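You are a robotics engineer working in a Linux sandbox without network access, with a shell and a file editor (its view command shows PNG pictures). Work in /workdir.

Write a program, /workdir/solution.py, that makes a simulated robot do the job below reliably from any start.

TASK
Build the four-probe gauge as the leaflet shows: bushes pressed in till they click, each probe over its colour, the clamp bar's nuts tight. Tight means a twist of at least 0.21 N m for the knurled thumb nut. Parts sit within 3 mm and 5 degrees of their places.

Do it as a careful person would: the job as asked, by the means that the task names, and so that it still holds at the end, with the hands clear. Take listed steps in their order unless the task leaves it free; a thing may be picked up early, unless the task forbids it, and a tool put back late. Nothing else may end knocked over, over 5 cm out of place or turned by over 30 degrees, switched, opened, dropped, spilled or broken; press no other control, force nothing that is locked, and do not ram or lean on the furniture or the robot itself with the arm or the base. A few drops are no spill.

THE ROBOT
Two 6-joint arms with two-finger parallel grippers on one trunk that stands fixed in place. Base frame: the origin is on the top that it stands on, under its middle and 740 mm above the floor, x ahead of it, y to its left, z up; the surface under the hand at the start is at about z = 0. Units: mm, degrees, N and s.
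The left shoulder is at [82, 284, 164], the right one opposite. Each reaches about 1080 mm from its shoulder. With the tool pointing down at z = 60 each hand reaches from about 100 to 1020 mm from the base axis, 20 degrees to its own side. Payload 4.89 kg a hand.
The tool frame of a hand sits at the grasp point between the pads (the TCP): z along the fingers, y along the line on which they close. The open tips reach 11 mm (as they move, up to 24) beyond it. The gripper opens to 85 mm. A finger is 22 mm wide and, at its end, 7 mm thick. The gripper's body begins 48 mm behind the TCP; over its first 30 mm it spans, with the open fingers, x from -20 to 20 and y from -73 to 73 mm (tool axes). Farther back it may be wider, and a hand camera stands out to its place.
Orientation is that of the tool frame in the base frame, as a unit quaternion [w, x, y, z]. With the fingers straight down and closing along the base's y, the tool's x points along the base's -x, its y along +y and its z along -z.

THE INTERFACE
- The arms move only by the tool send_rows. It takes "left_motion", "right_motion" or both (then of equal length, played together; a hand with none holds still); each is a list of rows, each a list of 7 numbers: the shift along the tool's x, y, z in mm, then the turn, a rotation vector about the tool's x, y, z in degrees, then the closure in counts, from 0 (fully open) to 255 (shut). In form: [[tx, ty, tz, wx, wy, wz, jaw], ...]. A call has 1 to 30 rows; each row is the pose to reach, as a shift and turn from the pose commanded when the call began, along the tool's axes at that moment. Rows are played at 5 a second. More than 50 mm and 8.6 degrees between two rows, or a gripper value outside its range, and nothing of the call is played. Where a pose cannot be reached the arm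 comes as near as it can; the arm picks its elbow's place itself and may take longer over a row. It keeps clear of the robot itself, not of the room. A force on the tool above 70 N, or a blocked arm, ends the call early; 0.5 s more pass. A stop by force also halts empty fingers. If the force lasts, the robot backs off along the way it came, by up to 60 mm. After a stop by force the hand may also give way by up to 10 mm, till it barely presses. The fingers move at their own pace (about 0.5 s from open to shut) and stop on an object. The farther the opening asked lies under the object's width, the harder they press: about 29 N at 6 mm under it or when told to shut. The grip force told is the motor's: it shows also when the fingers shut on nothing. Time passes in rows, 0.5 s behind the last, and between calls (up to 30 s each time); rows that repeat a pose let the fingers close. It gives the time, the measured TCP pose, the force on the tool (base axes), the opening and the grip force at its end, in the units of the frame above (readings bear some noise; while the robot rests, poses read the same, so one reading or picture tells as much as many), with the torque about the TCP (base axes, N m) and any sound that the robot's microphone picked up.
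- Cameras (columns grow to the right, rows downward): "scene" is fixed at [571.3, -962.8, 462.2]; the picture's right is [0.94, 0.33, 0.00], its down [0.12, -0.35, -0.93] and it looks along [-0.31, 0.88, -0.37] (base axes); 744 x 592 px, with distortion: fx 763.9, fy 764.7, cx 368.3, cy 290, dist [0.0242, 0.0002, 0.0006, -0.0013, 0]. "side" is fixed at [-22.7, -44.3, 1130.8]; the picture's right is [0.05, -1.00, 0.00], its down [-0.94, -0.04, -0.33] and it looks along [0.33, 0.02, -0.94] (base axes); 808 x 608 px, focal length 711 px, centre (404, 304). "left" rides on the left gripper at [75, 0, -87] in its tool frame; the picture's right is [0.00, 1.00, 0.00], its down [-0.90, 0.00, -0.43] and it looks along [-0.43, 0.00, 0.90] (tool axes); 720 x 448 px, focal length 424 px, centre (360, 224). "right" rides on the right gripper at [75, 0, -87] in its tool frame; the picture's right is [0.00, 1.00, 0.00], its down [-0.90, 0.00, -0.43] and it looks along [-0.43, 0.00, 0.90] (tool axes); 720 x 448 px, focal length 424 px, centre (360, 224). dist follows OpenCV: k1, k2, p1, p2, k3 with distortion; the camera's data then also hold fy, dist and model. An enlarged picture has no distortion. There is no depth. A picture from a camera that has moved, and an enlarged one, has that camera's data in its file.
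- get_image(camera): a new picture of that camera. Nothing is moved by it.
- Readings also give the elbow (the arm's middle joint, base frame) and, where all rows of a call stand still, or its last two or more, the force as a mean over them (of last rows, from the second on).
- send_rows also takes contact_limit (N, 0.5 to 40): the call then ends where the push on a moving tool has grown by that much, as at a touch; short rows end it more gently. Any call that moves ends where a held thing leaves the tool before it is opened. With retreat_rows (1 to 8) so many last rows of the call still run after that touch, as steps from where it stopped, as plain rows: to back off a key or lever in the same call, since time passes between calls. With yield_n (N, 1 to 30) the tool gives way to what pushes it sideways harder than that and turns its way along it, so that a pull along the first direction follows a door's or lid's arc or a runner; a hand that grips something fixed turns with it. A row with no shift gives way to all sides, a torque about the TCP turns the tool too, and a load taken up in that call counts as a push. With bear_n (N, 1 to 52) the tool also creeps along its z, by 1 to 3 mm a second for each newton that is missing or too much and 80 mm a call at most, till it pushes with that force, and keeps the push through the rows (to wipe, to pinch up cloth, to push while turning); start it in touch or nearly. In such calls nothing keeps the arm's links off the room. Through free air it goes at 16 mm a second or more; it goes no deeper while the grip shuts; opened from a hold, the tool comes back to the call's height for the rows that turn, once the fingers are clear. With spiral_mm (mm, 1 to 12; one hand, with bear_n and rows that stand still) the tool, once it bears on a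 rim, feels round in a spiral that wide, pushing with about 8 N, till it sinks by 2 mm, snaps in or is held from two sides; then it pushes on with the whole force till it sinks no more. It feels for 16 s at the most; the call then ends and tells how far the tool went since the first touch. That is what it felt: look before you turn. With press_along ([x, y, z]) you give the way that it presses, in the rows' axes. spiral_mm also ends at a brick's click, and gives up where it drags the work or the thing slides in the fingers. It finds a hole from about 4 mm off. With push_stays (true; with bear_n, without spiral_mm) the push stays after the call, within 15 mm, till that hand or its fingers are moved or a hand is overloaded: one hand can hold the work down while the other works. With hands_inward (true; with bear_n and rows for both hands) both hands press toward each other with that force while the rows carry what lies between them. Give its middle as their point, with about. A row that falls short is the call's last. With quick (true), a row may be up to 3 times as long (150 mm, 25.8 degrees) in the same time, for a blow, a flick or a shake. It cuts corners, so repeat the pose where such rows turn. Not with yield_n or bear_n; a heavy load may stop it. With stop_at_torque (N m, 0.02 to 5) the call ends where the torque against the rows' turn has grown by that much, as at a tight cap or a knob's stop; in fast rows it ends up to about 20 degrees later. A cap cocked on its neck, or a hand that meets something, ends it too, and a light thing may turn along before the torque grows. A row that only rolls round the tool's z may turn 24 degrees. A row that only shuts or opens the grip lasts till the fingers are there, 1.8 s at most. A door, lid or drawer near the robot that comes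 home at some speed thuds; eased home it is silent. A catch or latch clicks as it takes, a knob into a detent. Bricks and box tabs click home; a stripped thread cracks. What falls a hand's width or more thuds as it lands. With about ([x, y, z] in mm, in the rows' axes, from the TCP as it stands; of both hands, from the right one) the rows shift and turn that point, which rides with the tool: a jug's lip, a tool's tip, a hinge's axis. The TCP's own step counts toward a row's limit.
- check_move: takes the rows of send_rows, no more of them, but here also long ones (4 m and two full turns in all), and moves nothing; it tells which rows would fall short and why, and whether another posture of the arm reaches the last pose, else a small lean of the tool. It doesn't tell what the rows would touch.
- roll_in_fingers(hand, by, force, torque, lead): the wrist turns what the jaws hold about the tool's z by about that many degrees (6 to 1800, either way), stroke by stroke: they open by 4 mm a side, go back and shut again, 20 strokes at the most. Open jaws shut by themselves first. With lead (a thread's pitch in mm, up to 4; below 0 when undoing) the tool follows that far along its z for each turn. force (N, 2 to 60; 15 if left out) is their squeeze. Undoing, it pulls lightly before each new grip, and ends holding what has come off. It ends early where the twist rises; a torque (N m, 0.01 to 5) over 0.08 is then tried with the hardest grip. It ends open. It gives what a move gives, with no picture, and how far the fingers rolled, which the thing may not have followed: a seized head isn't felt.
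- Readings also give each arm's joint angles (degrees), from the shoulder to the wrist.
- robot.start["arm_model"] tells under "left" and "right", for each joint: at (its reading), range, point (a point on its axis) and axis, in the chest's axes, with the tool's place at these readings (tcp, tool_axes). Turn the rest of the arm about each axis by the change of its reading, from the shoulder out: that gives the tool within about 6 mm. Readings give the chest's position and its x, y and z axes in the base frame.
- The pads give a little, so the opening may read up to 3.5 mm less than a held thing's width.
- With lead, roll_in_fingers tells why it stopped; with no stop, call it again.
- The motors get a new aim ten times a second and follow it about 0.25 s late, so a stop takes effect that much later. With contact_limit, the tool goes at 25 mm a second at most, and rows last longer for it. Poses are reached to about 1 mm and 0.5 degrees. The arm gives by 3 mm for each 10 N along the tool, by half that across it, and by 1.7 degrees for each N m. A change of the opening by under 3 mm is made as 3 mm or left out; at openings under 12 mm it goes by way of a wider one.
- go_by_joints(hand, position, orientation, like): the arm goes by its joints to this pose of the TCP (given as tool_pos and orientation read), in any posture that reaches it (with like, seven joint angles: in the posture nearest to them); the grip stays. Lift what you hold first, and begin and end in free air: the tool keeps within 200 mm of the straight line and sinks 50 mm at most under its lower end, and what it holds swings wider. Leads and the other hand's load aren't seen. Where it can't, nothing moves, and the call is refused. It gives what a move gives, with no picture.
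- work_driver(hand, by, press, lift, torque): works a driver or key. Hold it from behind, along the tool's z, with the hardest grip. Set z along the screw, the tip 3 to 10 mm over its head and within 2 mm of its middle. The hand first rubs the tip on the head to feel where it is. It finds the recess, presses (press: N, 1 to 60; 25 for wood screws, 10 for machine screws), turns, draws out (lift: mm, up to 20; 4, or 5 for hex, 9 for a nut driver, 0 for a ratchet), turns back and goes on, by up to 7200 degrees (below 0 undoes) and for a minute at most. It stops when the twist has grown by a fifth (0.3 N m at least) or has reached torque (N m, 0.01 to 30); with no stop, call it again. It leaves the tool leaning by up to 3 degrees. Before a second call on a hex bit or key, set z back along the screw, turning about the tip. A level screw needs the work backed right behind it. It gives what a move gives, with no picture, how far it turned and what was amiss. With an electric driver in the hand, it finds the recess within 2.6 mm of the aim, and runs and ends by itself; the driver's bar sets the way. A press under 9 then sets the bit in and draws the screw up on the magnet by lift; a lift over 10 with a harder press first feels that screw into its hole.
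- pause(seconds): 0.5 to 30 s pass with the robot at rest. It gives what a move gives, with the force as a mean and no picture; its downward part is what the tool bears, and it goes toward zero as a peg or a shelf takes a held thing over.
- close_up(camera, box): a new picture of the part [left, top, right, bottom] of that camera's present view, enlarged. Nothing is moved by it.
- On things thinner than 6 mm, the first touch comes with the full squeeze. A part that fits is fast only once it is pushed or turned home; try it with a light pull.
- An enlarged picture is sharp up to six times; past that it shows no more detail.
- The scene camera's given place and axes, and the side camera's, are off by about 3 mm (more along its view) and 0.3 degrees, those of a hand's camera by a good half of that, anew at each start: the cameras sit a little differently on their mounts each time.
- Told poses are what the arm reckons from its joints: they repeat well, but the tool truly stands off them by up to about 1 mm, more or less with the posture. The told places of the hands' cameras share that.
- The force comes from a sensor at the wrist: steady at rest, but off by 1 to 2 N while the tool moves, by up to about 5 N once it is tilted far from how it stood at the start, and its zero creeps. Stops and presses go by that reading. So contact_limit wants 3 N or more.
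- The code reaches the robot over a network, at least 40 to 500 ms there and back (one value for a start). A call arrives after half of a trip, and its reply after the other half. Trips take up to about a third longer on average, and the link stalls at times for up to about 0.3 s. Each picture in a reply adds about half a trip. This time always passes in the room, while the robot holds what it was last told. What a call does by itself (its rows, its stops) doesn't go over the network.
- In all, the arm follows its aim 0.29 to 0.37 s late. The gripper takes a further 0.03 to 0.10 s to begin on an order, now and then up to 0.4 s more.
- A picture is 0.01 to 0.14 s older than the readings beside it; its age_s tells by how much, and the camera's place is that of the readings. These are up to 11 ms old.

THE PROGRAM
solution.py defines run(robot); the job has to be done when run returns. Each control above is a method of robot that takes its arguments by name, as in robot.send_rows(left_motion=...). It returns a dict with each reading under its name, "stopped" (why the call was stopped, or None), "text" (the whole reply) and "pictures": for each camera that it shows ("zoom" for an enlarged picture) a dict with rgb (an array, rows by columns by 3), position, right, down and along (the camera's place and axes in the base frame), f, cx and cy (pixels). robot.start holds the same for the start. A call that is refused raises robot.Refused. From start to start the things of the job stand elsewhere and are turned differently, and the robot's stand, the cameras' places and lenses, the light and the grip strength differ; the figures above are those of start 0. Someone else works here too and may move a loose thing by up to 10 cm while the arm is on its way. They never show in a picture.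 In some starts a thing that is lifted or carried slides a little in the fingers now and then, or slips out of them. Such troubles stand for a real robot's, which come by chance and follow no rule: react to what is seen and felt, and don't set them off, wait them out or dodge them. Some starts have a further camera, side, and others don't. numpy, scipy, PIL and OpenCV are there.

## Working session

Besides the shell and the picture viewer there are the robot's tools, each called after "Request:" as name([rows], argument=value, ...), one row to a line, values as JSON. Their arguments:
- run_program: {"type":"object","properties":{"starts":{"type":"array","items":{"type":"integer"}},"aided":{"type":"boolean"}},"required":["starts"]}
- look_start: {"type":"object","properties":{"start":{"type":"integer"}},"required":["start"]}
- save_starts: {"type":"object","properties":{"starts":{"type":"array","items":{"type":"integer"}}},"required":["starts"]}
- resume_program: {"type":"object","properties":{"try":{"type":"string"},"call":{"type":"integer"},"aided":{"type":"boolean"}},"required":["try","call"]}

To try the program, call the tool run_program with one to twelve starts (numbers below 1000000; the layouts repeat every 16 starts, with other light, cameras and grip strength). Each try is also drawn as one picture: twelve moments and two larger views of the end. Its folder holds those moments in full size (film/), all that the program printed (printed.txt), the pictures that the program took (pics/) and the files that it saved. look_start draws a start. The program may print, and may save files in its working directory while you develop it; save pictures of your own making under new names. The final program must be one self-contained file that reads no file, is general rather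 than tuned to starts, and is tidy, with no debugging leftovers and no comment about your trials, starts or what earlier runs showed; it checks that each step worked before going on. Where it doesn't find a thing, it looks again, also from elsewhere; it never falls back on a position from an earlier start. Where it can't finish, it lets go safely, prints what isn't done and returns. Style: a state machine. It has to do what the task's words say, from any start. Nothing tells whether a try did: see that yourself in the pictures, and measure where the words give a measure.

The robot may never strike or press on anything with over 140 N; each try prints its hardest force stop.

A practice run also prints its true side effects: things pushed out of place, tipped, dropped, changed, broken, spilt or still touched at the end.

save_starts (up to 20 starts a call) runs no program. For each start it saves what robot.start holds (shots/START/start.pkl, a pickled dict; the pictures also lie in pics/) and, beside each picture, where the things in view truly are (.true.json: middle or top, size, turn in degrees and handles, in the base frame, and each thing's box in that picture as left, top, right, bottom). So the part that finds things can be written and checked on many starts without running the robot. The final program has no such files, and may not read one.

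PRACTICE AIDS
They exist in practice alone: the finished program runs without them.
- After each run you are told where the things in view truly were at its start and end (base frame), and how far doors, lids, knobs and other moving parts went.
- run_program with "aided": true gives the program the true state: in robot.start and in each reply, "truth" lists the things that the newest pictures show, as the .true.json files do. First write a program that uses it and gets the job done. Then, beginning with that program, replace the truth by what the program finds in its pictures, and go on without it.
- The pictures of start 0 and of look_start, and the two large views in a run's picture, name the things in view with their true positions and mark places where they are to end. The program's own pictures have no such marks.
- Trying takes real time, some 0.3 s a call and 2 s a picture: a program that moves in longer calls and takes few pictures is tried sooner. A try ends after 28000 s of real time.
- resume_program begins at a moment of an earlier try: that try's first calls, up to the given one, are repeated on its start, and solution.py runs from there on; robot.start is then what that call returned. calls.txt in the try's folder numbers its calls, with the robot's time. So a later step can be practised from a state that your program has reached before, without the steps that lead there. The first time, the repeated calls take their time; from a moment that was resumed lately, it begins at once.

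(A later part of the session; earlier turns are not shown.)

```bash
cd /workdir; cat src/e_motion.py src/f_plan.py
```

```text
# --------------------------------------------------------------------------------------------
# Moving
# --------------------------------------------------------------------------------------------

LEVEL = 158.0  # Hands travel with their lowest point above this height, clear of all the work.
HAND_GAP, LINK_GAP = 4.0, 24.0


def raised(poses, opening, load=None):
    """Poses moved straight up, as far as needed, to the travelling level."""
    points, radii = hand_cover(opening, load)
    return lifted(poses, np.maximum(LEVEL - (carry(poses, points)[..., 2] - radii).min(-1), 0))


class Body:
    """Both arms: their moves, grips and pictures. One arm works while the other is parked."""

    def __init__(self, robot):
        self.robot, self.sounds = robot, []
        self.arms = [Arm(name, robot.start) for name in ("left", "right")]
        self.chance = np.random.default_rng(0)

    def other(self, arm):
        return self.arms[arm is self.arms[0]]

    def nearest_first(self, point):
        return sorted(self.arms, key=lambda arm: np.linalg.norm(arm.shoulder - point))

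    @staticmethod
    def parking(arm):
        return shift(320, 610 * arm.side, 270) @ FINGERS_DOWN

    def leeway(self, arm, poses, opening, solids, neighbour=None):
        """By how much hand and links keep more than a safe distance; below 0 they do not.

        neighbour are the other arm's joint angles, if it is not parked.
        """
        other, angles = self.other(arm), arm.solve(poses)
        robot = TRUNK + other.solids(other.solve(self.parking(other)) if neighbour is None else neighbour)
        room = solids + [TABLE] + WALL_AND_SHELF
        valid, result = ~np.isnan(angles[..., 0]), np.full(poses.shape[:-2], -np.inf)
        if valid.any():
            middles, radii = hand_spheres(opening)
            middles = carry(poses[valid], middles)
            result[valid] = np.minimum.reduce([clearance(room, middles, radii, 20) - HAND_GAP,
                                               clearance(robot, middles, radii) - LINK_GAP,
                                               arm.room(angles[valid], room + robot) - LINK_GAP])
        return result

    def access(self, arm, poses, opening, solids, load=None):
        """The least leeway on the way straight down to each pose from the travelling level."""
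        tops = raised(poses, opening, load)
        ways = np.stack([poses + share * (tops - poses) for share in (0, 0.2, 0.5, 1)])
        return self.leeway(arm, ways, opening, solids).min(0)

    def call(self, control, **arguments):
        try:
            reply = getattr(self.robot, control)(**arguments)
        except self.robot.Refused as refusal:
            raise Trouble(f"{control} was refused: {refusal}") from None
        for arm in self.arms:
            arm.read(reply)
        self.sounds.append(str(reply.get("heard") or ""))
        return reply

    def play(self, arm, poses, **options):
        """Sends one call's rows; gives why it was stopped, if it was."""
        counts = float(np.clip(255 * (1 - arm.jaw / FULL_OPENING), 0, 255))
        rows = [np.concatenate(step_between(arm.commanded, pose)).tolist() + [counts] for pose in poses]
        stopped = self.call("send_rows", **{arm.name + "_motion": rows}, **options)["stopped"]
        arm.commanded = arm.pose if stopped else poses[-1]
        return stopped

    def set_jaw(self, arm, opening):
        arm.jaw = min(opening, FULL_OPENING)
        self.play(arm, [arm.commanded] * 4)

    def glide(self, arm, poses, mm=40.0, degrees=7.2):
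        """Follows a path through free air, easing in and out."""
        poses = np.concatenate([[arm.commanded], poses])
        effort = [max(*np.divide(gap_between(a, b), (mm, degrees)), 1e-6) for a, b in zip(poses, poses[1:])]
        effort = np.r_[0, np.cumsum(effort)]
        calls = int(np.ceil(effort[-1] / 24))
        count = int(np.ceil(effort[-1] / calls)) + 2
        pace = np.minimum(1, np.minimum(np.arange(1, count + 1), np.arange(count, 0, -1)) / 3 + 0.17)
        for call in range(calls):
            marks = (call + np.cumsum(pace) / pace.sum()) * effort[-1] / calls
            places = np.interp(marks, effort, np.arange(len(poses)) * (1 - 1e-9))
            rows = [pose_between(poses[int(place)], poses[int(place) + 1], place % 1) for place in places]
            stopped = self.play(arm, rows + rows[-1:])
            if stopped or np.any(np.greater(gap_between(arm.commanded, arm.pose), (8, 4))):
                arm.commanded = arm.pose
                raise Trouble(f"the {arm.name} arm fell short ({stopped})")
            # Rows count from a pose that is never told, so its estimate follows the readings.
            arm.commanded = pose_between(arm.commanded, arm.pose, 0.3)

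    def creep(self, arm, goal, step, limit):
        """Goes straight to the goal by short rows; tells whether a touch ended the move."""
        start = arm.commanded
        poses, way = line_between(start, goal, step, 2.0), goal[:3, 3] - start[:3, 3]
        for first in range(0, len(poses), 30):
            if self.play(arm, poses[first:first + 30], contact_limit=limit):
                on_line = pose_between(start, goal, (arm.pose[:3, 3] - start[:3, 3]) @ way / max(way @ way, 1e-6))
                if np.all(np.less(gap_between(on_line, arm.pose), (3, 2))):
                    arm.commanded = on_line
                return True
        return False

    def rise(self, arm):
        top = raised(arm.commanded, arm.opening, arm.load)
        if top[2, 3] > arm.commanded[2, 3] + 2:
            self.glide(arm, [top], 25)

    def route(self, arm, goal, opening, solids):
        """A path by the joints from where the arm is to the goal, round whatever is in the way."""
        start, end = arm.solve(arm.commanded), arm.solve(goal)
        if np.isnan(start[0]):
            start = arm.angles.copy()
        start[5] += 360 * np.round((arm.angles[5] - start[5]) / 360)
        neighbour = self.other(arm).angles
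        points, radii = hand_cover(opening, arm.load)

        def safety(poses):
            cover = carry(poses, points)
            return np.minimum.reduce([self.leeway(arm, poses, opening, solids, neighbour),
                                      (cover[..., 2] - radii).min(-1) - LEVEL + 4,
                                      clearance(solids, cover, radii, 20) - 8])

        least = np.clip(safety(np.array([arm.commanded, goal])).min(), -30, 0) - 3
        for spread in np.linspace(0, 1, 250) ** 0.7 if not np.isnan(end[0]) else ():
            bulge = spread * self.chance.normal(size=6) * (35, 25, 30, 45, 30, 40)
            count = int(np.max(np.abs(end - start) + 2 * np.abs(bulge)) / 3) + 3
            shares = np.linspace(0, 1, count)[1:, None]
            poses = arm.skeleton(start + shares * (end - start) + np.sin(np.pi * shares) * bulge)[0]
            if safety(poses).min() > least:
                return poses
        raise Trouble(f"no way is free for the {arm.name} arm")

    def park(self, arm, solids):
        if gap_between(arm.pose, self.parking(arm))[0] > 10:
            self.rise(arm)
            self.glide(arm, self.route(arm, self.parking(arm), arm.opening, solids))

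    def travel(self, arm, goal, solids, opening=None):
        """Up to the travelling level, over to the goal and straight down to it."""
        self.park(self.other(arm), solids)
        self.rise(arm)
        arm.jaw = arm.jaw if opening is None else min(opening, FULL_OPENING)
        opening = arm.opening if arm.load else arm.jaw
        top = raised(goal, opening, arm.load)
        self.glide(arm, self.route(arm, top, opening, solids))
        if top[2, 3] > goal[2, 3] + 0.5:
            self.glide(arm, [goal], 20)

    def look(self, arm, target=None, height=None, at_load=False):
        """A picture from the hand; with height an enlarged one, of so many mm round the target."""
        camera = arm.pose @ arm.mount
        spot = Z * camera[2, 3] / max(-camera[2, 2], 0.6) if target is None else carry(inverse(camera), target)
        if height is None:
            picture = self.call("get_image", camera=arm.name)["pictures"][arm.name]
        else:
            size = arm.picture_size
            half = size / 2 * np.clip(height * arm.focal / spot[2] / size[1], 0.17, 0.95)
            middle = np.clip(spot[:2] / spot[2] * arm.focal + size / 2, half, size - half)
            box = np.round(np.r_[middle - half, middle + half]).astype(int).tolist()
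            picture = self.call("close_up", camera=arm.name, box=box)["pictures"]["zoom"]
        other = self.other(arm)
        own = hand_blinds(arm.opening) + (arm.load.solids if arm.load and not at_load else [])
        blinds = [solid.moved(arm.pose) for solid in own] + arm.solids(arm.angles)[:3]
        return View(picture, arm, blinds + other.solids(other.angles) + TRUNK, spot[2])
# --------------------------------------------------------------------------------------------
# Planning looks, grasps and placements
# --------------------------------------------------------------------------------------------

RELEASE = 7.0  # How much wider than a part the fingers open to let it go.
HOVER = 45.0


class Slot:
    """A place in the frame for one part.

    The part rests at seat. It enters stroke above that, and may be let go up to drop above it.
    It may be brought there by a hand that leans from the vertical by up to lean.
    """

    def __init__(self, shape, x, z, stroke, drop, lean):
        self.shape, self.seat = shape, shift(x, 0, z)
        self.stroke, self.drop, self.lean = stroke, drop, lean
        self.filled = self.done = False
        self.setbacks = 0

    @property
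    def name(self):
        return f"{self.shape.name} at {self.seat[0, 3]:+.0f} mm"


def slots_for(colours):
    """The leaflet's steps, in their order."""
    return ([Slot(BUSH, x, BEAM_TOP + 5.7, 14.8, 6, 66) for x in HOLES]
            + [Slot(PROBES[colour], x, BUSH_TOP + 9, PROBE_LENGTHS[colour] - 18, 10, 66)
               for x, colour in zip(HOLES, colours)]
            + [Slot(BAR, 0, POST_TOP, STUD_TOP - POST_TOP, 0, 15)]
            + [Slot(NUT, x, STUD_TOP + 3.1, 4.4, 0, 35) for x in STUDS])


def squeeze_cost(gap, ample):
    return (np.maximum(ample - gap, 0) / 1.5) ** 2


def swing_cost(arm, poses):
    return np.nan_to_num(np.abs(arm.solve(poses) - arm.angles).max(-1), nan=1e6) / 180


def pinches(part):
    """Ways to pinch a part: line of closing, points that the pads must cover, width, awkwardness."""
    shape, axis = part.shape, part.axis
    if shape is BAR:
        for sign in (-1, 1):
            yield sign * part.pose[:3, 0], carry(part.pose, [(0, -5, 21), (0, 5, 21)]), 50.0, 0
        return
    level = pointing(part.at, axis, np.cross(Z, axis) if abs(axis[2]) < 0.999 else None)
    for index, (radius, low, high) in enumerate(shape.sections):
        span = np.array([0.3, 0.7]) * min(high - low, 16) + 1.5 * index
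        spots = part.at + np.outer(high - span, axis)
        for roll in range(0, 360, 12):
            yield (level @ turn(Z, roll))[:3, 1], spots, 2.0 * radius, 2.5 * index
    if abs(axis[2]) < 0.45:
        ends = part.at + np.outer((shape.tip, shape.top), axis)
        for across in (axis, -axis, unit(axis * (1, 1, 0)), -unit(axis * (1, 1, 0))):
            yield across, ends, np.ptp(part.skin @ across), 2.0


def fit_fingers(tool, spots, width, part, fixed, loose):
    """Where on the pads a part is best taken, and from what opening: cost, pose and opening."""
    offsets = np.array([(x, 0, depth - tip_reach(width)) for x in (-8, -4, 0, 4, 8) for depth in range(2, 13)])
    poses = np.repeat(tool[None], len(offsets), 0)
    poses[:, :3, 3] = carry(tool, offsets)
    on_pad = carry(inverse(tool), spots) - offsets[:, None]
    cover = np.minimum(PAD_HALF_WIDTH - np.abs(on_pad[..., 0]), tip_reach(width) - on_pad[..., 2]).min(1)
    shut = carry(poses, finger_points(width))
    floor_gap = clearance(fixed, shut, enough=4)
    usable = (cover > (0.8 if width > 30 else -1.2)) & (floor_gap > 0.9) & (clearance(loose, shut, enough=4) > 0)
    usable &= clearance(part.solids, shut, enough=4) > -0.4
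    if not usable.any():
        return None
    poses, on_pad, options = poses[usable], on_pad[usable].mean(1), []
    base = (0.45 * np.maximum(4.5 - cover[usable], 0) + 0.4 * np.maximum(2 - floor_gap[usable], 0)
            + 0.02 * np.abs(on_pad[:, 0]) + 0.02 * (tip_reach(width) - on_pad[:, 2]))
    for side in (2.5, 4.0, 6.5):
        if width + 2 * side <= FULL_OPENING:
            fingers = carry(poses, finger_points(width + 2 * side))
            # A hand is stopped by touch on its way down, so gaps below count less than those beside it.
            gap = np.minimum.reduce([clearance(fixed + loose, fingers + 4 * Z, enough=6),
                                     clearance(loose, fingers, enough=6) + 2,
                                     clearance(part.solids, fingers, enough=6), np.full(len(poses), side)])
            costs = np.where((gap > 0.3) & (clearance(fixed, fingers, enough=4) > 0.6),
                             base + squeeze_cost(gap, 5), np.inf)
            options.append((costs.min(), poses[costs.argmin()], width + 2 * side))
    best = min(options, key=lambda option: option[0], default=None)
    return best if best and np.isfinite(best[0]) else None


class Planner:
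    """Chooses poses that the arms can take without touching anything they should not."""

    def __init__(self, body, bench):
        self.body, self.bench = body, bench

    def viewpoints(self, arm, points, solids, count, distance=0.0):
        """Poses at the travelling level from which a hand sees the points from different sides."""
        target, opening = points.mean(0), arm.opening if arm.load else FULL_OPENING
        poses = np.array([turn(Z, yaw) @ FINGERS_DOWN @ turn(Y, pitch)
                          for yaw in np.arange(0, 360, 20) + self.body.chance.uniform(0, 20) for pitch in (-12, 3, 18)])
        cameras = poses @ arm.mount
        heights = raised(poses, opening, arm.load)[:, 2, 3] + cameras[:, 2, 3] + 1
        ways = cameras[:, :3, 2]
        eyes = target - ways * np.maximum((heights - target[2]) / -ways[:, 2], distance)[:, None]
        poses[:, :3, 3] = eyes - cameras[:, :3, 3]
        merit = np.array([1 - hidden(solids, eye, points, -0.6).mean() for eye in eyes]) * 2
        merit[self.body.leeway(arm, poses, opening, solids) < 3] = -np.inf
        merit -= 0.4 * swing_cost(arm, poses)
        chosen, apart = [], np.full(len(poses), 48.0)
        while len(chosen) < count and np.isfinite(merit.max()):
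            best = np.argmax(merit + apart / 30)
            chosen.append(best)
            apart, merit[best] = np.minimum(apart, angle_between(ways, ways[best])), -np.inf
        rolls = arm.solve(poses[chosen])[:, 5]
        order = np.argsort(rolls * (1 if chosen and arm.angles[5] < rolls.mean() else -1))
        return poses[chosen][order]

    def grasp(self, part, slots, unrest):
        """The best way to take a part: to put it in a slot if that can be, else to lay it out better.

        unrest shuffles the choice, so that a grasp that has failed is not just tried again.
        """
        body, shape, solids = self.body, part.shape, self.bench.solids(part)
        floor = block(-900, 1200, -1500, 1500, -200, np.clip(part.skin[:, 2].min(), -1, 3))
        near = [solid for solid in solids if solid.distance(part.at) < 130]
        loose = solids_of(other for other in self.bench.loose if other is not part)
        fixed = [floor] + [solid for solid in self.bench.fixed_solids() if solid.distance(part.at) < 130]
        ways = []
        for across, spots, width, awkward in pinches(part):
            aside = abs(90 - angle_between(across, Z))
            for pitch in range(-60, 61, 10) if aside < 30 else ():
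                tool = pointing(spots.mean(0), across[2] * across - Z, across) @ turn(Y, pitch)
                lean = angle_between(tool[:3, 2], -part.axis)
                cost = awkward + (aside / 15) ** 2 + (pitch / 50) ** 2
                if not awkward and lean <= slots[0].lean:
                    blind = lean > 22 and tool[:3, 0] @ part.axis > 0 and shape is not BUSH
                    ways.append((cost + (lean / 40) ** 2 + 3 * blind, tool, spots, width, True))
                if shape is not BAR:
                    ways.append((cost + 5, tool, spots, width, False))
        options = []
        for rank, arm in enumerate(body.nearest_first(part.at)):
            tools = np.array([tool @ shift(0, 0, 5 - tip_reach(width)) for _, tool, _, width, _ in ways])
            for way, leeway in zip(ways, body.leeway(arm, tools, 30, near)):
                if leeway > -6:
                    options.append((way[0] + 0.7 * rank + unrest * body.chance.random(), arm) + way[1:])
        best = None
        for cost, arm, tool, spots, width, direct in sorted(options, key=lambda option: option[0]):
            if best and cost > best.cost:
                break
            fingers = fit_fingers(tool, spots, width, part, fixed, loose)
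            if not fingers or best and cost + fingers[0] > best.cost:
                continue
            extra, pose, opening = fingers
            across = pose[:3, 1]
            hover = shift(*HOVER * unit(Z - across[2] * across)) @ pose
            load = self.as_held(part, pose)
            leeway = min(body.access(arm, np.array([pose, hover]), opening, solids, load))
            cost += extra + max(6 - leeway, 0) / 6
            if leeway < 0 or best and cost > best.cost:
                continue
            if self.placement(arm, load, width, slots, solids) if direct else self.lay_out(arm, load, width, solids):
                best = SimpleNamespace(cost=cost, arm=arm, pose=pose, hover=hover, opening=opening,
                                       width=width, load=load, direct=direct)
        return best

    @staticmethod
    def as_held(part, tool):
        """The part in the tool's frame; a turned part is rolled so that its y is the tool's."""
        load = part.moved(inverse(tool))
        if part.shape is not BAR and abs(load.axis[1]) < 0.5:
            load.pose = pointing(load.at, load.axis, Y)
        return load

    def placement(self, arm, load, width, slots, solids):
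        """The slot and the turn of the hand in which a held part goes in with the most room."""
        best = None
        for slot in slots:
            yaws = (0, 180) if slot.shape is BAR else range(0, 360, 10)
            seats = np.array([slot.seat @ turn(Z, yaw) for yaw in yaws])
            tools = self.bench.frame.pose @ seats @ inverse(load.pose)
            fingers = carry(tools, np.vstack([finger_points(width), finger_points(width + RELEASE)]))
            drops = np.arange(slot.drop + 5.0)
            gaps = np.array([clearance(solids, fingers + drop * Z, enough=6) for drop in drops])
            first = np.argmax(gaps >= 1.5, 0)
            usable = (gaps.max(0) >= 1.5) & (first <= slot.drop)
            if not usable.any():
                continue
            seats, first, gaps = seats[usable], first[usable], gaps[:, usable]
            tools = lifted(tools[usable], drops[first])
            leeway = self.body.access(arm, tools, width + RELEASE, solids, load)
            costs = (squeeze_cost(gaps[first + 4, np.arange(len(first))], 5) + 0.1 * first
                     + np.maximum(8 - leeway, 0) / 4 + swing_cost(arm, tools))
            k = np.argmin(np.where(leeway >= 0, costs, np.inf))
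            if leeway[k] >= 0 and not (best and best.cost <= costs[k]):
                best = SimpleNamespace(cost=costs[k], slot=slot, seat=seats[k], drop=drops[first[k]])
        return best

    def lay_out(self, arm, load, width, solids):
        """A pose in which to put a held part down on the free table, where it is easy to take."""
        shape, rests = load.shape, []
        for extra, tilt in enumerate((0, 20) if shape is NUT else (84, 100, 114)):
            tools = np.array([turn(Y, tilt) @ turn(Z, roll) for roll in range(0, 360, 5)]) @ inverse(load.pose)
            tool = tools[tools[:, 2, 2].argmin()]
            points, radii = hand_cover(width + RELEASE, load)
            low = carry(tool, load.skin)[:, 2].min()
            height = max(0.8 - low, (np.where(radii > 0, HAND_GAP + 1, 0.8) + radii - carry(tool, points)[:, 2]).max())
            steep = angle_between(tool[:3, 2], -Z)
            if height + low < 5 and steep < 62:
                rests.append((0.5 * extra + (steep / 45) ** 2 + (height + low) / 3, lifted(tool, height)))
        if not rests:
            return None
        tool = min(rests, key=lambda rest: rest[0])[1]
        spots = np.array([(x, y, 10.0) for x in range(150, 501, 25) for y in range(-230, 421, 25)])
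        costs = (np.linalg.norm(spots - arm.pose[:3, 3], axis=1) / 500
                 + np.maximum(110 - clearance(solids + TRUNK, spots[:, None], enough=110), 0) / 15)
        places = np.array([standing(x, y, yaw) for x, y, _ in spots[np.argsort(costs)[:40]] for yaw in range(0, 360, 30)])
        # The part is laid so that the hand can next come at it aslant from its head's end.
        again = shift(0, 0, 12) @ turn(Y, 0 if shape is NUT else 45) @ FINGERS_DOWN @ shift(0, 0, -15)
        leeway = np.minimum(self.body.access(arm, places @ tool, width + RELEASE, solids, load),
                            self.body.access(arm, places @ again, 40, solids) + 4)
        costs = (np.repeat(np.sort(costs)[:40], 12) + np.maximum(10 - leeway, 0) / 5
                 + 0.5 * swing_cost(arm, places @ tool))
        best = np.argmin(np.where(leeway >= 0, costs, np.inf))
        return SimpleNamespace(pose=places[best] @ tool) if leeway[best] >= 0 else None

    def upright(self, tips, opening, solids, sweep=0):
        """An arm and its pose with the finger tips straight over a point and room to roll by sweep."""
        yaws = np.arange(0, 360, 10)
        poses = np.array([shift(*tips + tip_reach(opening) * Z) @ turn(Z, yaw) @ FINGERS_DOWN for yaw in yaws])
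        gaps = clearance(solids, carry(lifted(poses, 4), finger_points(opening)), enough=8)
        options = []
        for arm in self.body.arms:
            leeway = np.minimum(self.body.access(arm, poses, opening, solids), gaps - 2)
            leeway = np.min([np.roll(leeway, k) for k in range(-sweep // 10, sweep // 10 + 1)], 0)
            away = gap_between(arm.pose, self.body.parking(arm))[0] < 10
            costs = np.where(leeway >= 0, np.maximum(6 - leeway, 0) / 3 + swing_cost(arm, poses) + 3 * away, np.inf)
            options.append((costs.min(), arm, poses[costs.argmin()]))
        cost, arm, pose = min(options, key=lambda option: option[0])
        if not np.isfinite(cost):
            raise Trouble("no hand can come straight over the place")
        return arm, pose
```

```bash
cd /workdir; cat src/g_job.py
```

```text
# --------------------------------------------------------------------------------------------
# The job
# --------------------------------------------------------------------------------------------

PRESS_FORCE, NUT_TORQUE = 34.0, 0.30
MOST_SETBACKS, MOST_SETBACKS_PER_SLOT = 30, 9
# Where a part is tried next when it lands on the rim, along and across the camera's line of sight.
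SEARCH_PATTERN = ((0, 0), (0, 0), (1.4, 0), (-1.4, 0), (0, 1.2), (0, -1.2), (2.8, 0), (-2.8, 0))


class Bench:
    """What is known to be where."""

    def __init__(self):
        self.fixtures, self.loose, self.slots = {}, [], []

    @property
    def frame(self):
        return self.fixtures[FRAME]

    def seated(self, slot):
        return Thing(slot.shape, self.frame.pose @ slot.seat)

    def fitted(self, but=None):
        return [self.seated(slot) for slot in self.slots if slot.filled and slot is not but]

    def fixed_solids(self, but=None):
        solids = solids_of(thing for thing in self.fixtures.values() if thing is not but)
        if LEAFLET in self.fixtures:
            margin = block(-232, 232, 0, 312, -120, 9).moved(self.fixtures[LEAFLET].pose @ LEAFLET_FACE)
        else:
            margin = block(0, 400, -1500, 1500, -200, 0).moved(shift(390, 0, 0) @ turn(Y, -62))
        return solids + [margin] + solids_of(self.fitted(but))

    def solids(self, but=None):
        """Everything on the table but one thing, or but the part in one slot."""
        return self.fixed_solids(but) + solids_of(thing for thing in self.loose if thing is not but)

    def refit(self, thing, views, doubt=ON_TABLE, reaches=(4, 2, 1.2), play=0.3):
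        """Corrects the pose of a large thing if it still lies about there; tells whether it does."""
        trial = Thing(thing.shape, thing.pose)
        if fit(trial, views, self.solids(thing), doubt, reaches, play) < 0.4:
            return False
        thing.pose = trial.pose
        return True


class State(enum.Enum):
    WITHDRAW = enum.auto()
    SURVEY = enum.auto()
    CALIBRATE = enum.auto()
    LIST_PARTS = enum.auto()
    CHOOSE = enum.auto()
    EXAMINE = enum.auto()
    PICK = enum.auto()
    LAY_OUT = enum.auto()
    INSERT = enum.auto()
    CONFIRM = enum.auto()
    PRESS = enum.auto()
    TIGHTEN = enum.auto()
    INSPECT = enum.auto()
    RECOVER = enum.auto()
    FINISH = enum.auto()


class Job:
    """Each state is a method that does its step, checks it and gives the next state."""

    def __init__(self, robot):
        self.body, self.bench = Body(robot), Bench()
        self.planner = Planner(self.body, self.bench)
        self.views, self.calibrated = [], False
        self.slot = self.part = self.grip = None
        self.setbacks = self.vain_surveys = 0

    def run(self, state=State.WITHDRAW):
        while state:
            try:
                state = getattr(self, state.name.lower())()
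            except Trouble as trouble:
                print(f"{state.name.lower()}: {trouble}")
                self.setbacks += 1
                if self.slot:
                    self.slot.setbacks += 1
                if state is State.FINISH:
                    return
                spent = self.setbacks > MOST_SETBACKS or self.slot and self.slot.setbacks > MOST_SETBACKS_PER_SLOT
                state = State.FINISH if spent else State.RECOVER

    # ----- helpers

    def open_slots(self, shape=None):
        """The empty slots of the step that is due; with a shape, those for that part."""
        due = next(slot for slot in self.bench.slots if not slot.done).shape.name.split()[-1]
        return [slot for slot in self.bench.slots
                if not slot.filled and slot.shape.name.endswith(due) and shape in (None, slot.shape)]

    def holder(self):
        return next((arm for arm in self.body.arms if arm.load), None)

    def check_grip(self, arm):
        if not -4.0 < arm.opening - self.grip.width < 2.0 or arm.squeeze < 6:
            name, arm.load = arm.load.shape.name, None
            raise Trouble(f"the {name} is not in the fingers")

    def look_round(self, points, solids, count, height=None, distance=0.0, arms=None):
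        """Pictures of some points from different sides."""
        for arm in arms or self.body.nearest_first(points.mean(0)):
            poses = self.planner.viewpoints(arm, points, solids, count, distance)
            if len(poses) == count:
                views = []
                for pose in poses:
                    self.body.travel(arm, pose, self.bench.solids(), None if arm.load else FULL_OPENING)
                    views.append(self.body.look(arm, points.mean(0), height))
                return views
        raise Trouble("no hand can get a view of the place")

    def follow_frame(self, views):
        if not self.bench.refit(self.bench.frame, views, (2, 2, 0.3, 0, 0, 1)):
            raise Trouble("the frame is not where it was")

    def measure_load(self, arm):
        """Finds how the held part sits in the fingers; gives by how far that has changed."""
        before = arm.load.moved(arm.pose)
        if before.shape is BAR:
            view, doubt = self.body.look(arm, at_load=True), (0.5, 3, 2, 4, 0.5, 1)
            slides = [shift(0, y, 0) for y in (0, -5, 5)]
        else:
            target = before.at + before.axis * (before.shape.tip + before.shape.top) / 2
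            view = self.body.look(arm, target, 1.3 * (before.shape.top - before.shape.tip) + 35, True)
            doubt = (1.5, 0.4, 1.5, 0.7, 4, 0)
            slides = [np.eye(4)] + [shift(x, 0, z) for x, z in ((5, 0), (-5, 0), (0, 5), (0, -5))]
            slides += [turn(Y, tilt) for tilt in (-20, -10, 10, 20)]
        results = []
        for k, slide in enumerate(slides):
            thing = Thing(before.shape, before.pose @ slide)
            results.append((fit(thing, [view], self.bench.solids(), doubt, (3, 1.5, 0.8), 0.01) - 0.06 * (k > 0), thing))
        agreement, thing = max(results, key=lambda result: result[0])
        if agreement > 0.3:
            arm.load = thing.moved(inverse(view.tool))

    def let_go(self, arm):
        self.body.set_jaw(arm, self.grip.width + RELEASE)
        arm.load = None
        self.body.glide(arm, [lifted(arm.commanded, 20)], 8)
        self.body.rise(arm)

    def sits(self, slot, views):
        """Whether the pictures show a slot's part in its place."""
        seated, solids = self.bench.seated(slot), self.bench.solids(slot)
        thing = Thing(slot.shape, seated.pose)
        agreement = fit(thing, views, solids, (1, 1, 3, 2, 2, 0), (3, 1.5, 1), 0.3)
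        off = np.abs(thing.at - seated.at)
        return agreement > 0.4 and off[:2].max() < 2.2 and off[2] < 2.8 and angle_between(thing.axis, Z) < 8

    # ----- states

    def withdraw(self):
        """The hands start under the shelf, so they first come straight back."""
        for arm in self.body.arms:
            x, y, z = arm.pose[:3, 3]
            self.body.glide(arm, line_between(arm.commanded, shift(min(x, 350), y, min(z, 300)) @ FINGERS_DOWN, 20))
        return State.SURVEY

    def survey(self):
        """Pictures the whole table and finds the large things on it."""
        body, bench = self.body, self.bench
        self.views = []
        for arm in sorted(body.arms, key=lambda arm: gap_between(arm.pose, body.parking(arm))[0], reverse=True):
            lanes = (330, 170, 20) if arm.side > 0 else (-430, -270, -110)
            poses = [shift(365, y, 250) @ FINGERS_DOWN for y in lanes]
            poses += [shift(280, y, 240) @ FINGERS_DOWN @ turn(Y, 17) for y in lanes[::-1]]
            for pose in poses:
                if self.vain_surveys:
                    aside = shift(*body.chance.uniform(-60, 60, 2), 0) @ pose @ turn(Z, body.chance.uniform(-90, 90))
                    pose = aside if body.leeway(arm, aside[None], FULL_OPENING, bench.solids())[0] > 3 else pose
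                body.travel(arm, raised(pose, FULL_OPENING, arm.load), bench.solids(), None if arm.load else FULL_OPENING)
                self.views.append(body.look(arm))
            if arm.white is None:
                arm.white = table_white(self.views[-len(poses):])
        self.vain_surveys += 1
        bench.loose = []
        for shape in (FRAME, BUSH_BOARD, BAR_BOARD, LEAFLET):
            old = bench.fixtures.get(shape)
            if old and bench.refit(old, self.views):
                continue
            new = find_fixture(shape, self.views, solids_of(thing for thing in bench.fixtures.values() if thing is not old))
            if new and old and new.pose[:3, 0] @ old.pose[:3, 0] < 0 and shape is FRAME:
                new.pose = new.pose @ turn(Z, 180)
            if new:
                bench.fixtures[shape] = new
            elif not old and (shape is FRAME or self.vain_surveys < 3):
                raise Trouble(f"the {shape.name} is not in the pictures")
        return State.LIST_PARTS if self.calibrated else State.CALIBRATE

    def calibrate(self):
        """Looks at the frame from all round: that tells how the cameras sit, and the probes' colours."""
        bench = self.bench
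        for arm in self.body.arms[::-1]:
            patches = carry(bench.frame.pose, [(x, y, 61) for x in HOLES for y in (-23, 23)])
            views = self.look_round(patches, bench.solids(), 4, distance=270, arms=[arm])
            self.views += views
            mount, frame = arm.mount, Thing(FRAME, bench.frame.pose)
            if fit(frame, views, bench.solids(bench.frame), ON_TABLE, (6, 3, 1.5, 1), 0.3, (2, 2, 2.5, 0.2, 0.2, 0.2)) < 0.45:
                arm.mount = mount
                raise Trouble("the frame does not fit the pictures")
            bench.frame.pose = frame.pose
        colours = read_patches(bench.frame, self.views, bench.solids())
        if not colours:
            raise Trouble("the colours on the frame cannot be read")
        bench.slots, self.calibrated = slots_for(colours), True
        for thing in bench.fixtures.values():
            bench.refit(thing, self.views)
        return State.LIST_PARTS

    def list_parts(self):
        """Finds the parts that are still to be fitted."""
        bench, holder = self.bench, self.holder()
        wanted = [slot.shape for slot in bench.slots if not slot.filled]
        if holder:
            wanted.remove(holder.load.shape)
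        if BAR in wanted:
            wanted.remove(BAR)
            bench.loose = list(filter(None, [find_fixture(BAR, self.views, bench.solids())]))
        bench.loose += find_parts(wanted, self.views, bench.solids())
        self.views = []
        for slot, part in itertools.product(bench.slots, list(bench.loose)):
            if (part.shape is slot.shape and not slot.filled and part.axis[2] > 0.98
                    and np.linalg.norm(part.at - bench.seated(slot).at) < 4):
                slot.filled = True
                bench.loose.remove(part)
        return State.CHOOSE

    def choose(self):
        """Decides what comes next, in the leaflet's order."""
        bench = self.bench
        if self.holder():
            return State.INSERT if self.grip.direct else State.LAY_OUT
        self.slot = next((slot for slot in bench.slots if slot.filled and not slot.done), None)
        if self.slot:
            return State.CONFIRM
        if all(slot.done for slot in bench.slots):
            return State.INSPECT
        slots = self.open_slots()
        parts = [part for part in bench.loose if any(part.shape is slot.shape for slot in slots)]
        self.slot = slots[0]
        if not parts:
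            raise Trouble(f"no {slots[0].shape.name} is in the pictures")
        self.vain_surveys, unrest = 0, sum(slot.setbacks for slot in slots)
        self.part = max(parts, key=lambda part: clearance(bench.solids(part), part.at[None] + 8 * Z)
                        + 0.3 * part.at[2] + 15 * unrest * self.body.chance.random())
        self.slot = self.open_slots(self.part.shape)[0]
        return State.EXAMINE

    def examine(self):
        """Measures the chosen part and all that is near it from close by."""
        bench, part = self.bench, self.part
        if part.shape is BAR:
            views = self.look_round(part.skin[::9], bench.solids(part), 2)
            if not bench.refit(part, views, (5, 5, 2, 2, 2, 3)):
                raise Trouble("the clamp bar is not where it was")
            return State.PICK
        head = part.solids[0].skin()
        views = self.look_round(head, bench.solids(part), 3, 130)
        for thing in bench.fixtures.values():
            if clearance(thing.solids, head, enough=60) < 50:
                bench.refit(thing, views, (1, 1, 0.5, 0, 0, 0.3), (2, 1.2))
        near = [other for other in bench.loose if other is not part and other.shape is not BAR
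                and np.linalg.norm(other.at - part.at) < 65]
        for thing in [part] + near + [part] * bool(near):
            reach = 40 if thing is part else 12
            found = find_parts([thing.shape], views, bench.solids(thing), thing.at[:2] + [[-reach], [reach]])
            if found:
                thing.pose = found[0].pose
            elif thing is part:
                raise Trouble(f"the {part.shape.name} is not where it was")
        return State.PICK

    def pick(self):
        body, bench, part = self.body, self.bench, self.part
        self.grip = grip = self.planner.grasp(part, self.open_slots(part.shape), 0.7 * self.slot.setbacks)
        if not grip:
            raise Trouble(f"the fingers find no room at the {part.shape.name}")
        arm = grip.arm
        body.travel(arm, grip.hover, bench.solids(), grip.opening)
        view = body.look(arm, part.at, None if part.shape is BAR else 100)
        seen = Thing(part.shape, part.pose)
        if (fit(seen, [view], bench.solids(part), (0.7, 0.7, 0.7, 1, 1, 0), (4, 2, 1), 0.01) < 0.3
                or np.linalg.norm(seen.at - part.at) > 3):
            raise Trouble(f"the {part.shape.name} is not where it was")
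        goal = shift(*(seen.at - part.at) * (1, 1, 0)) @ grip.pose
        back = shift(*unit(grip.hover[:3, 3] - grip.pose[:3, 3]) * 24) @ goal
        body.glide(arm, [back], 10)
        if body.creep(arm, goal, 1.5, 6):
            if gap_between(arm.pose, goal)[0] > 3:
                raise Trouble(f"the fingers met something beside the {part.shape.name}")
            body.glide(arm, [lifted(arm.commanded, 1.0)])
        body.set_jaw(arm, grip.width - 8)
        arm.load = self.planner.as_held(seen, arm.pose)
        arm.load.pose = shift(*(grip.load.at - arm.load.at) * Y) @ arm.load.pose
        self.check_grip(arm)
        bench.loose.remove(part)
        if body.creep(arm, lifted(arm.commanded, 40), 4, 25):
            raise Trouble(f"the {part.shape.name} does not come up freely")
        body.rise(arm)
        self.check_grip(arm)
        return State.INSERT if grip.direct else State.LAY_OUT

    def lay_out(self):
        """Puts the held part down where it can be taken in a better way."""
        body, bench, arm = self.body, self.bench, self.holder()
        rest = self.planner.lay_out(arm, arm.load, self.grip.width, bench.solids())
        if not rest:
            raise Trouble(f"there is no free place for the {arm.load.shape.name}")
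        body.travel(arm, lifted(rest.pose, 20), bench.solids())
        self.check_grip(arm)
        body.creep(arm, rest.pose, 1.5, 5)
        self.part = arm.load.moved(arm.pose)
        bench.loose.append(self.part)
        self.let_go(arm)
        return State.EXAMINE

    def insert(self):
        """Brings the held part over its slot, measures both and lowers it in."""
        body, bench, arm = self.body, self.bench, self.holder()
        slots, plan = self.open_slots(arm.load.shape), None

        def tool_at(height, aside=(0, 0)):
            pose = lifted(bench.frame.pose @ plan.seat @ inverse(arm.load.pose), height)
            across = unit(pose[:3, 1] * (1, 1, 0))
            return shift(*aside[0] * np.cross(across, Z) + aside[1] * across) @ pose

        for _ in range(3):
            plan = self.planner.placement(arm, arm.load, self.grip.width, slots, bench.solids())
            if not plan:
                self.grip.direct = False
                return State.LAY_OUT
            self.slot, slots = plan.slot, [plan.slot]
            above = raised(tool_at(plan.slot.stroke + 14), arm.opening, arm.load)
            if np.all(np.less(gap_between(arm.commanded, above), (6, 5))) and self.views:
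                break
            body.travel(arm, above, bench.solids())
            self.check_grip(arm)
            self.views = [body.look(arm, bench.seated(plan.slot).at)]
            self.follow_frame(self.views)
            self.measure_load(arm)
        views, self.views, stroke = self.views, [], plan.slot.stroke
        entered = min(5.0, stroke / 2)
        for aside in SEARCH_PATTERN:
            body.glide(arm, [tool_at(stroke + 10)], 15)
            self.check_grip(arm)
            self.follow_frame(views + [body.look(arm, bench.seated(plan.slot).at)])
            self.measure_load(arm)
            body.glide(arm, [tool_at(stroke + 4, aside)], 5, 2)
            touched = body.creep(arm, tool_at(max(stroke - 10, plan.drop - 2), aside), 1.0, 7)
            if not touched and stroke - 10 > plan.drop:
                body.creep(arm, tool_at(plan.drop - 0.5, aside), 2.0, 9)
            if stroke - (arm.pose[2, 3] - tool_at(0)[2, 3]) > entered:
                break
            body.glide(arm, [lifted(arm.commanded, 6)], 5)
        else:
            self.grip.direct = arm.load.shape is BAR
            raise Trouble(f"the {plan.slot.name} does not go in")
        for _ in range(3):
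            if arm.pose[2, 3] - tool_at(plan.drop)[2, 3] < 2.5:
                break
            body.creep(arm, lifted(arm.commanded, tool_at(plan.drop)[2, 3] - arm.commanded[2, 3]), 1.5, 12)
        self.let_go(arm)
        plan.slot.filled = True
        return State.CONFIRM

    def confirm(self):
        """Looks whether the part that was let go sits in its slot."""
        bench, slot = self.bench, self.slot
        seated, views = bench.seated(slot), []
        arms = sorted(self.body.arms, key=lambda arm: -gap_between(arm.pose, self.body.parking(arm))[0])
        for count in (1, 2):
            views += self.look_round(seated.skin[::3], bench.solids(slot), count, None if slot.shape is BAR else 150, arms=arms)
            self.follow_frame(views)
            if self.sits(slot, views):
                slot.done = slot.shape not in (BUSH, NUT)
                return {BUSH: State.PRESS, NUT: State.TIGHTEN}.get(slot.shape, State.CHOOSE)
        slot.filled = False
        raise Trouble(f"the {slot.name} is not in its place")

    def press(self):
        """Presses a bush home with the shut fingers."""
        body, bench, slot = self.body, self.bench, self.slot
        top = carry(bench.frame.pose, (slot.seat[0, 3], 0, BUSH_TOP))
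        arm, home = self.planner.upright(top, 0, bench.solids(slot))
        body.travel(arm, lifted(home, 7), bench.solids(), 0)
        body.sounds.clear()
        for force in (PRESS_FORCE, 40):
            body.creep(arm, lifted(home, -18), 1.0, force)
            body.glide(arm, [lifted(home, 7)], 5)
            if any("snap" in sound or "click" in sound for sound in body.sounds):
                break
        else:
            body.creep(arm, lifted(home, -4), 0.5, 4)
            if arm.pose[2, 3] > home[2, 3] + 0.7:
                raise Trouble(f"the {slot.name} did not click")
        slot.seat[2, 3], slot.done = BEAM_TOP + BUSH.top, True
        body.rise(arm)
        return State.CHOOSE

    def tighten(self):
        """Runs a nut down its stud till the twist is reached."""
        body, bench, slot = self.body, self.bench, self.slot
        nut, opening = bench.seated(slot), 40
        arm, pose = self.planner.upright(nut.at - 4.5 * Z, opening, bench.solids(slot), 60)
        body.travel(arm, lifted(pose, 20), bench.solids(), opening)
        if body.creep(arm, pose, 2.0, 6):
            raise Trouble(f"the fingers met something beside the {slot.name}")
        lowest = bench.frame.at[2] + BAR_TOP + NUT.top
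        for _ in range(6):
            height = arm.pose[2, 3]
            reply = body.call("roll_in_fingers", hand=arm.name, by=1800, torque=NUT_TORQUE, lead=THREAD_PITCH)
            arm.commanded, arm.jaw = arm.pose, arm.opening
            slot.seat[2, 3] = max(slot.seat[2, 3] + arm.pose[2, 3] - height, lowest)
            if "rose to the torque" in reply["text"] or slot.seat[2, 3] <= lowest and arm.pose[2, 3] < pose[2, 3] - 13:
                break
        body.rise(arm)
        slot.seat[2, 3] = BAR_TOP + NUT.top
        if "rose to the torque" not in reply["text"]:
            raise Trouble(f"the {slot.name} did not come tight")
        slot.done = True
        return State.CHOOSE

    def inspect(self):
        """Looks the finished gauge over."""
        bench = self.bench
        heads = carry(bench.frame.pose, [(x, y, 85) for x in HOLES for y in (-10, 10)])
        views = self.look_round(heads, bench.solids(), 3, 190)
        self.follow_frame(views)
        for slot in bench.slots:
            if not self.sits(slot, views):
                print(f"not seen in its place: {slot.name}")
        return State.FINISH

    def recover(self):
        """Frees the hands, keeping a part that is still held, and starts from a fresh look."""
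        body = self.body
        for arm in body.arms:
            if arm.load and abs(arm.opening - self.grip.width + 1) > 3:
                arm.load = None
            top = raised(arm.commanded, arm.opening, arm.load)
            if top[2, 3] > arm.commanded[2, 3] + 2:
                if not arm.load and arm.jaw < arm.opening - 3:
                    body.set_jaw(arm, arm.opening + 5)
                if body.creep(arm, top, 5, 25) and arm.load:
                    self.let_go(arm)
        return State.SURVEY

    def finish(self):
        """Tells what is not done, puts down what is held and takes the hands away."""
        undone = [slot.name for slot in self.bench.slots if not slot.done] if self.bench.slots else ["everything"]
        print("not done: " + ", ".join(undone) if undone else "the gauge is built")
        if self.holder():
            self.lay_out()
        for arm in sorted(self.body.arms, key=lambda arm: arm.pose[2, 3]):
            self.body.park(arm, self.bench.solids())


def run(robot):
    Job(robot).run()
```

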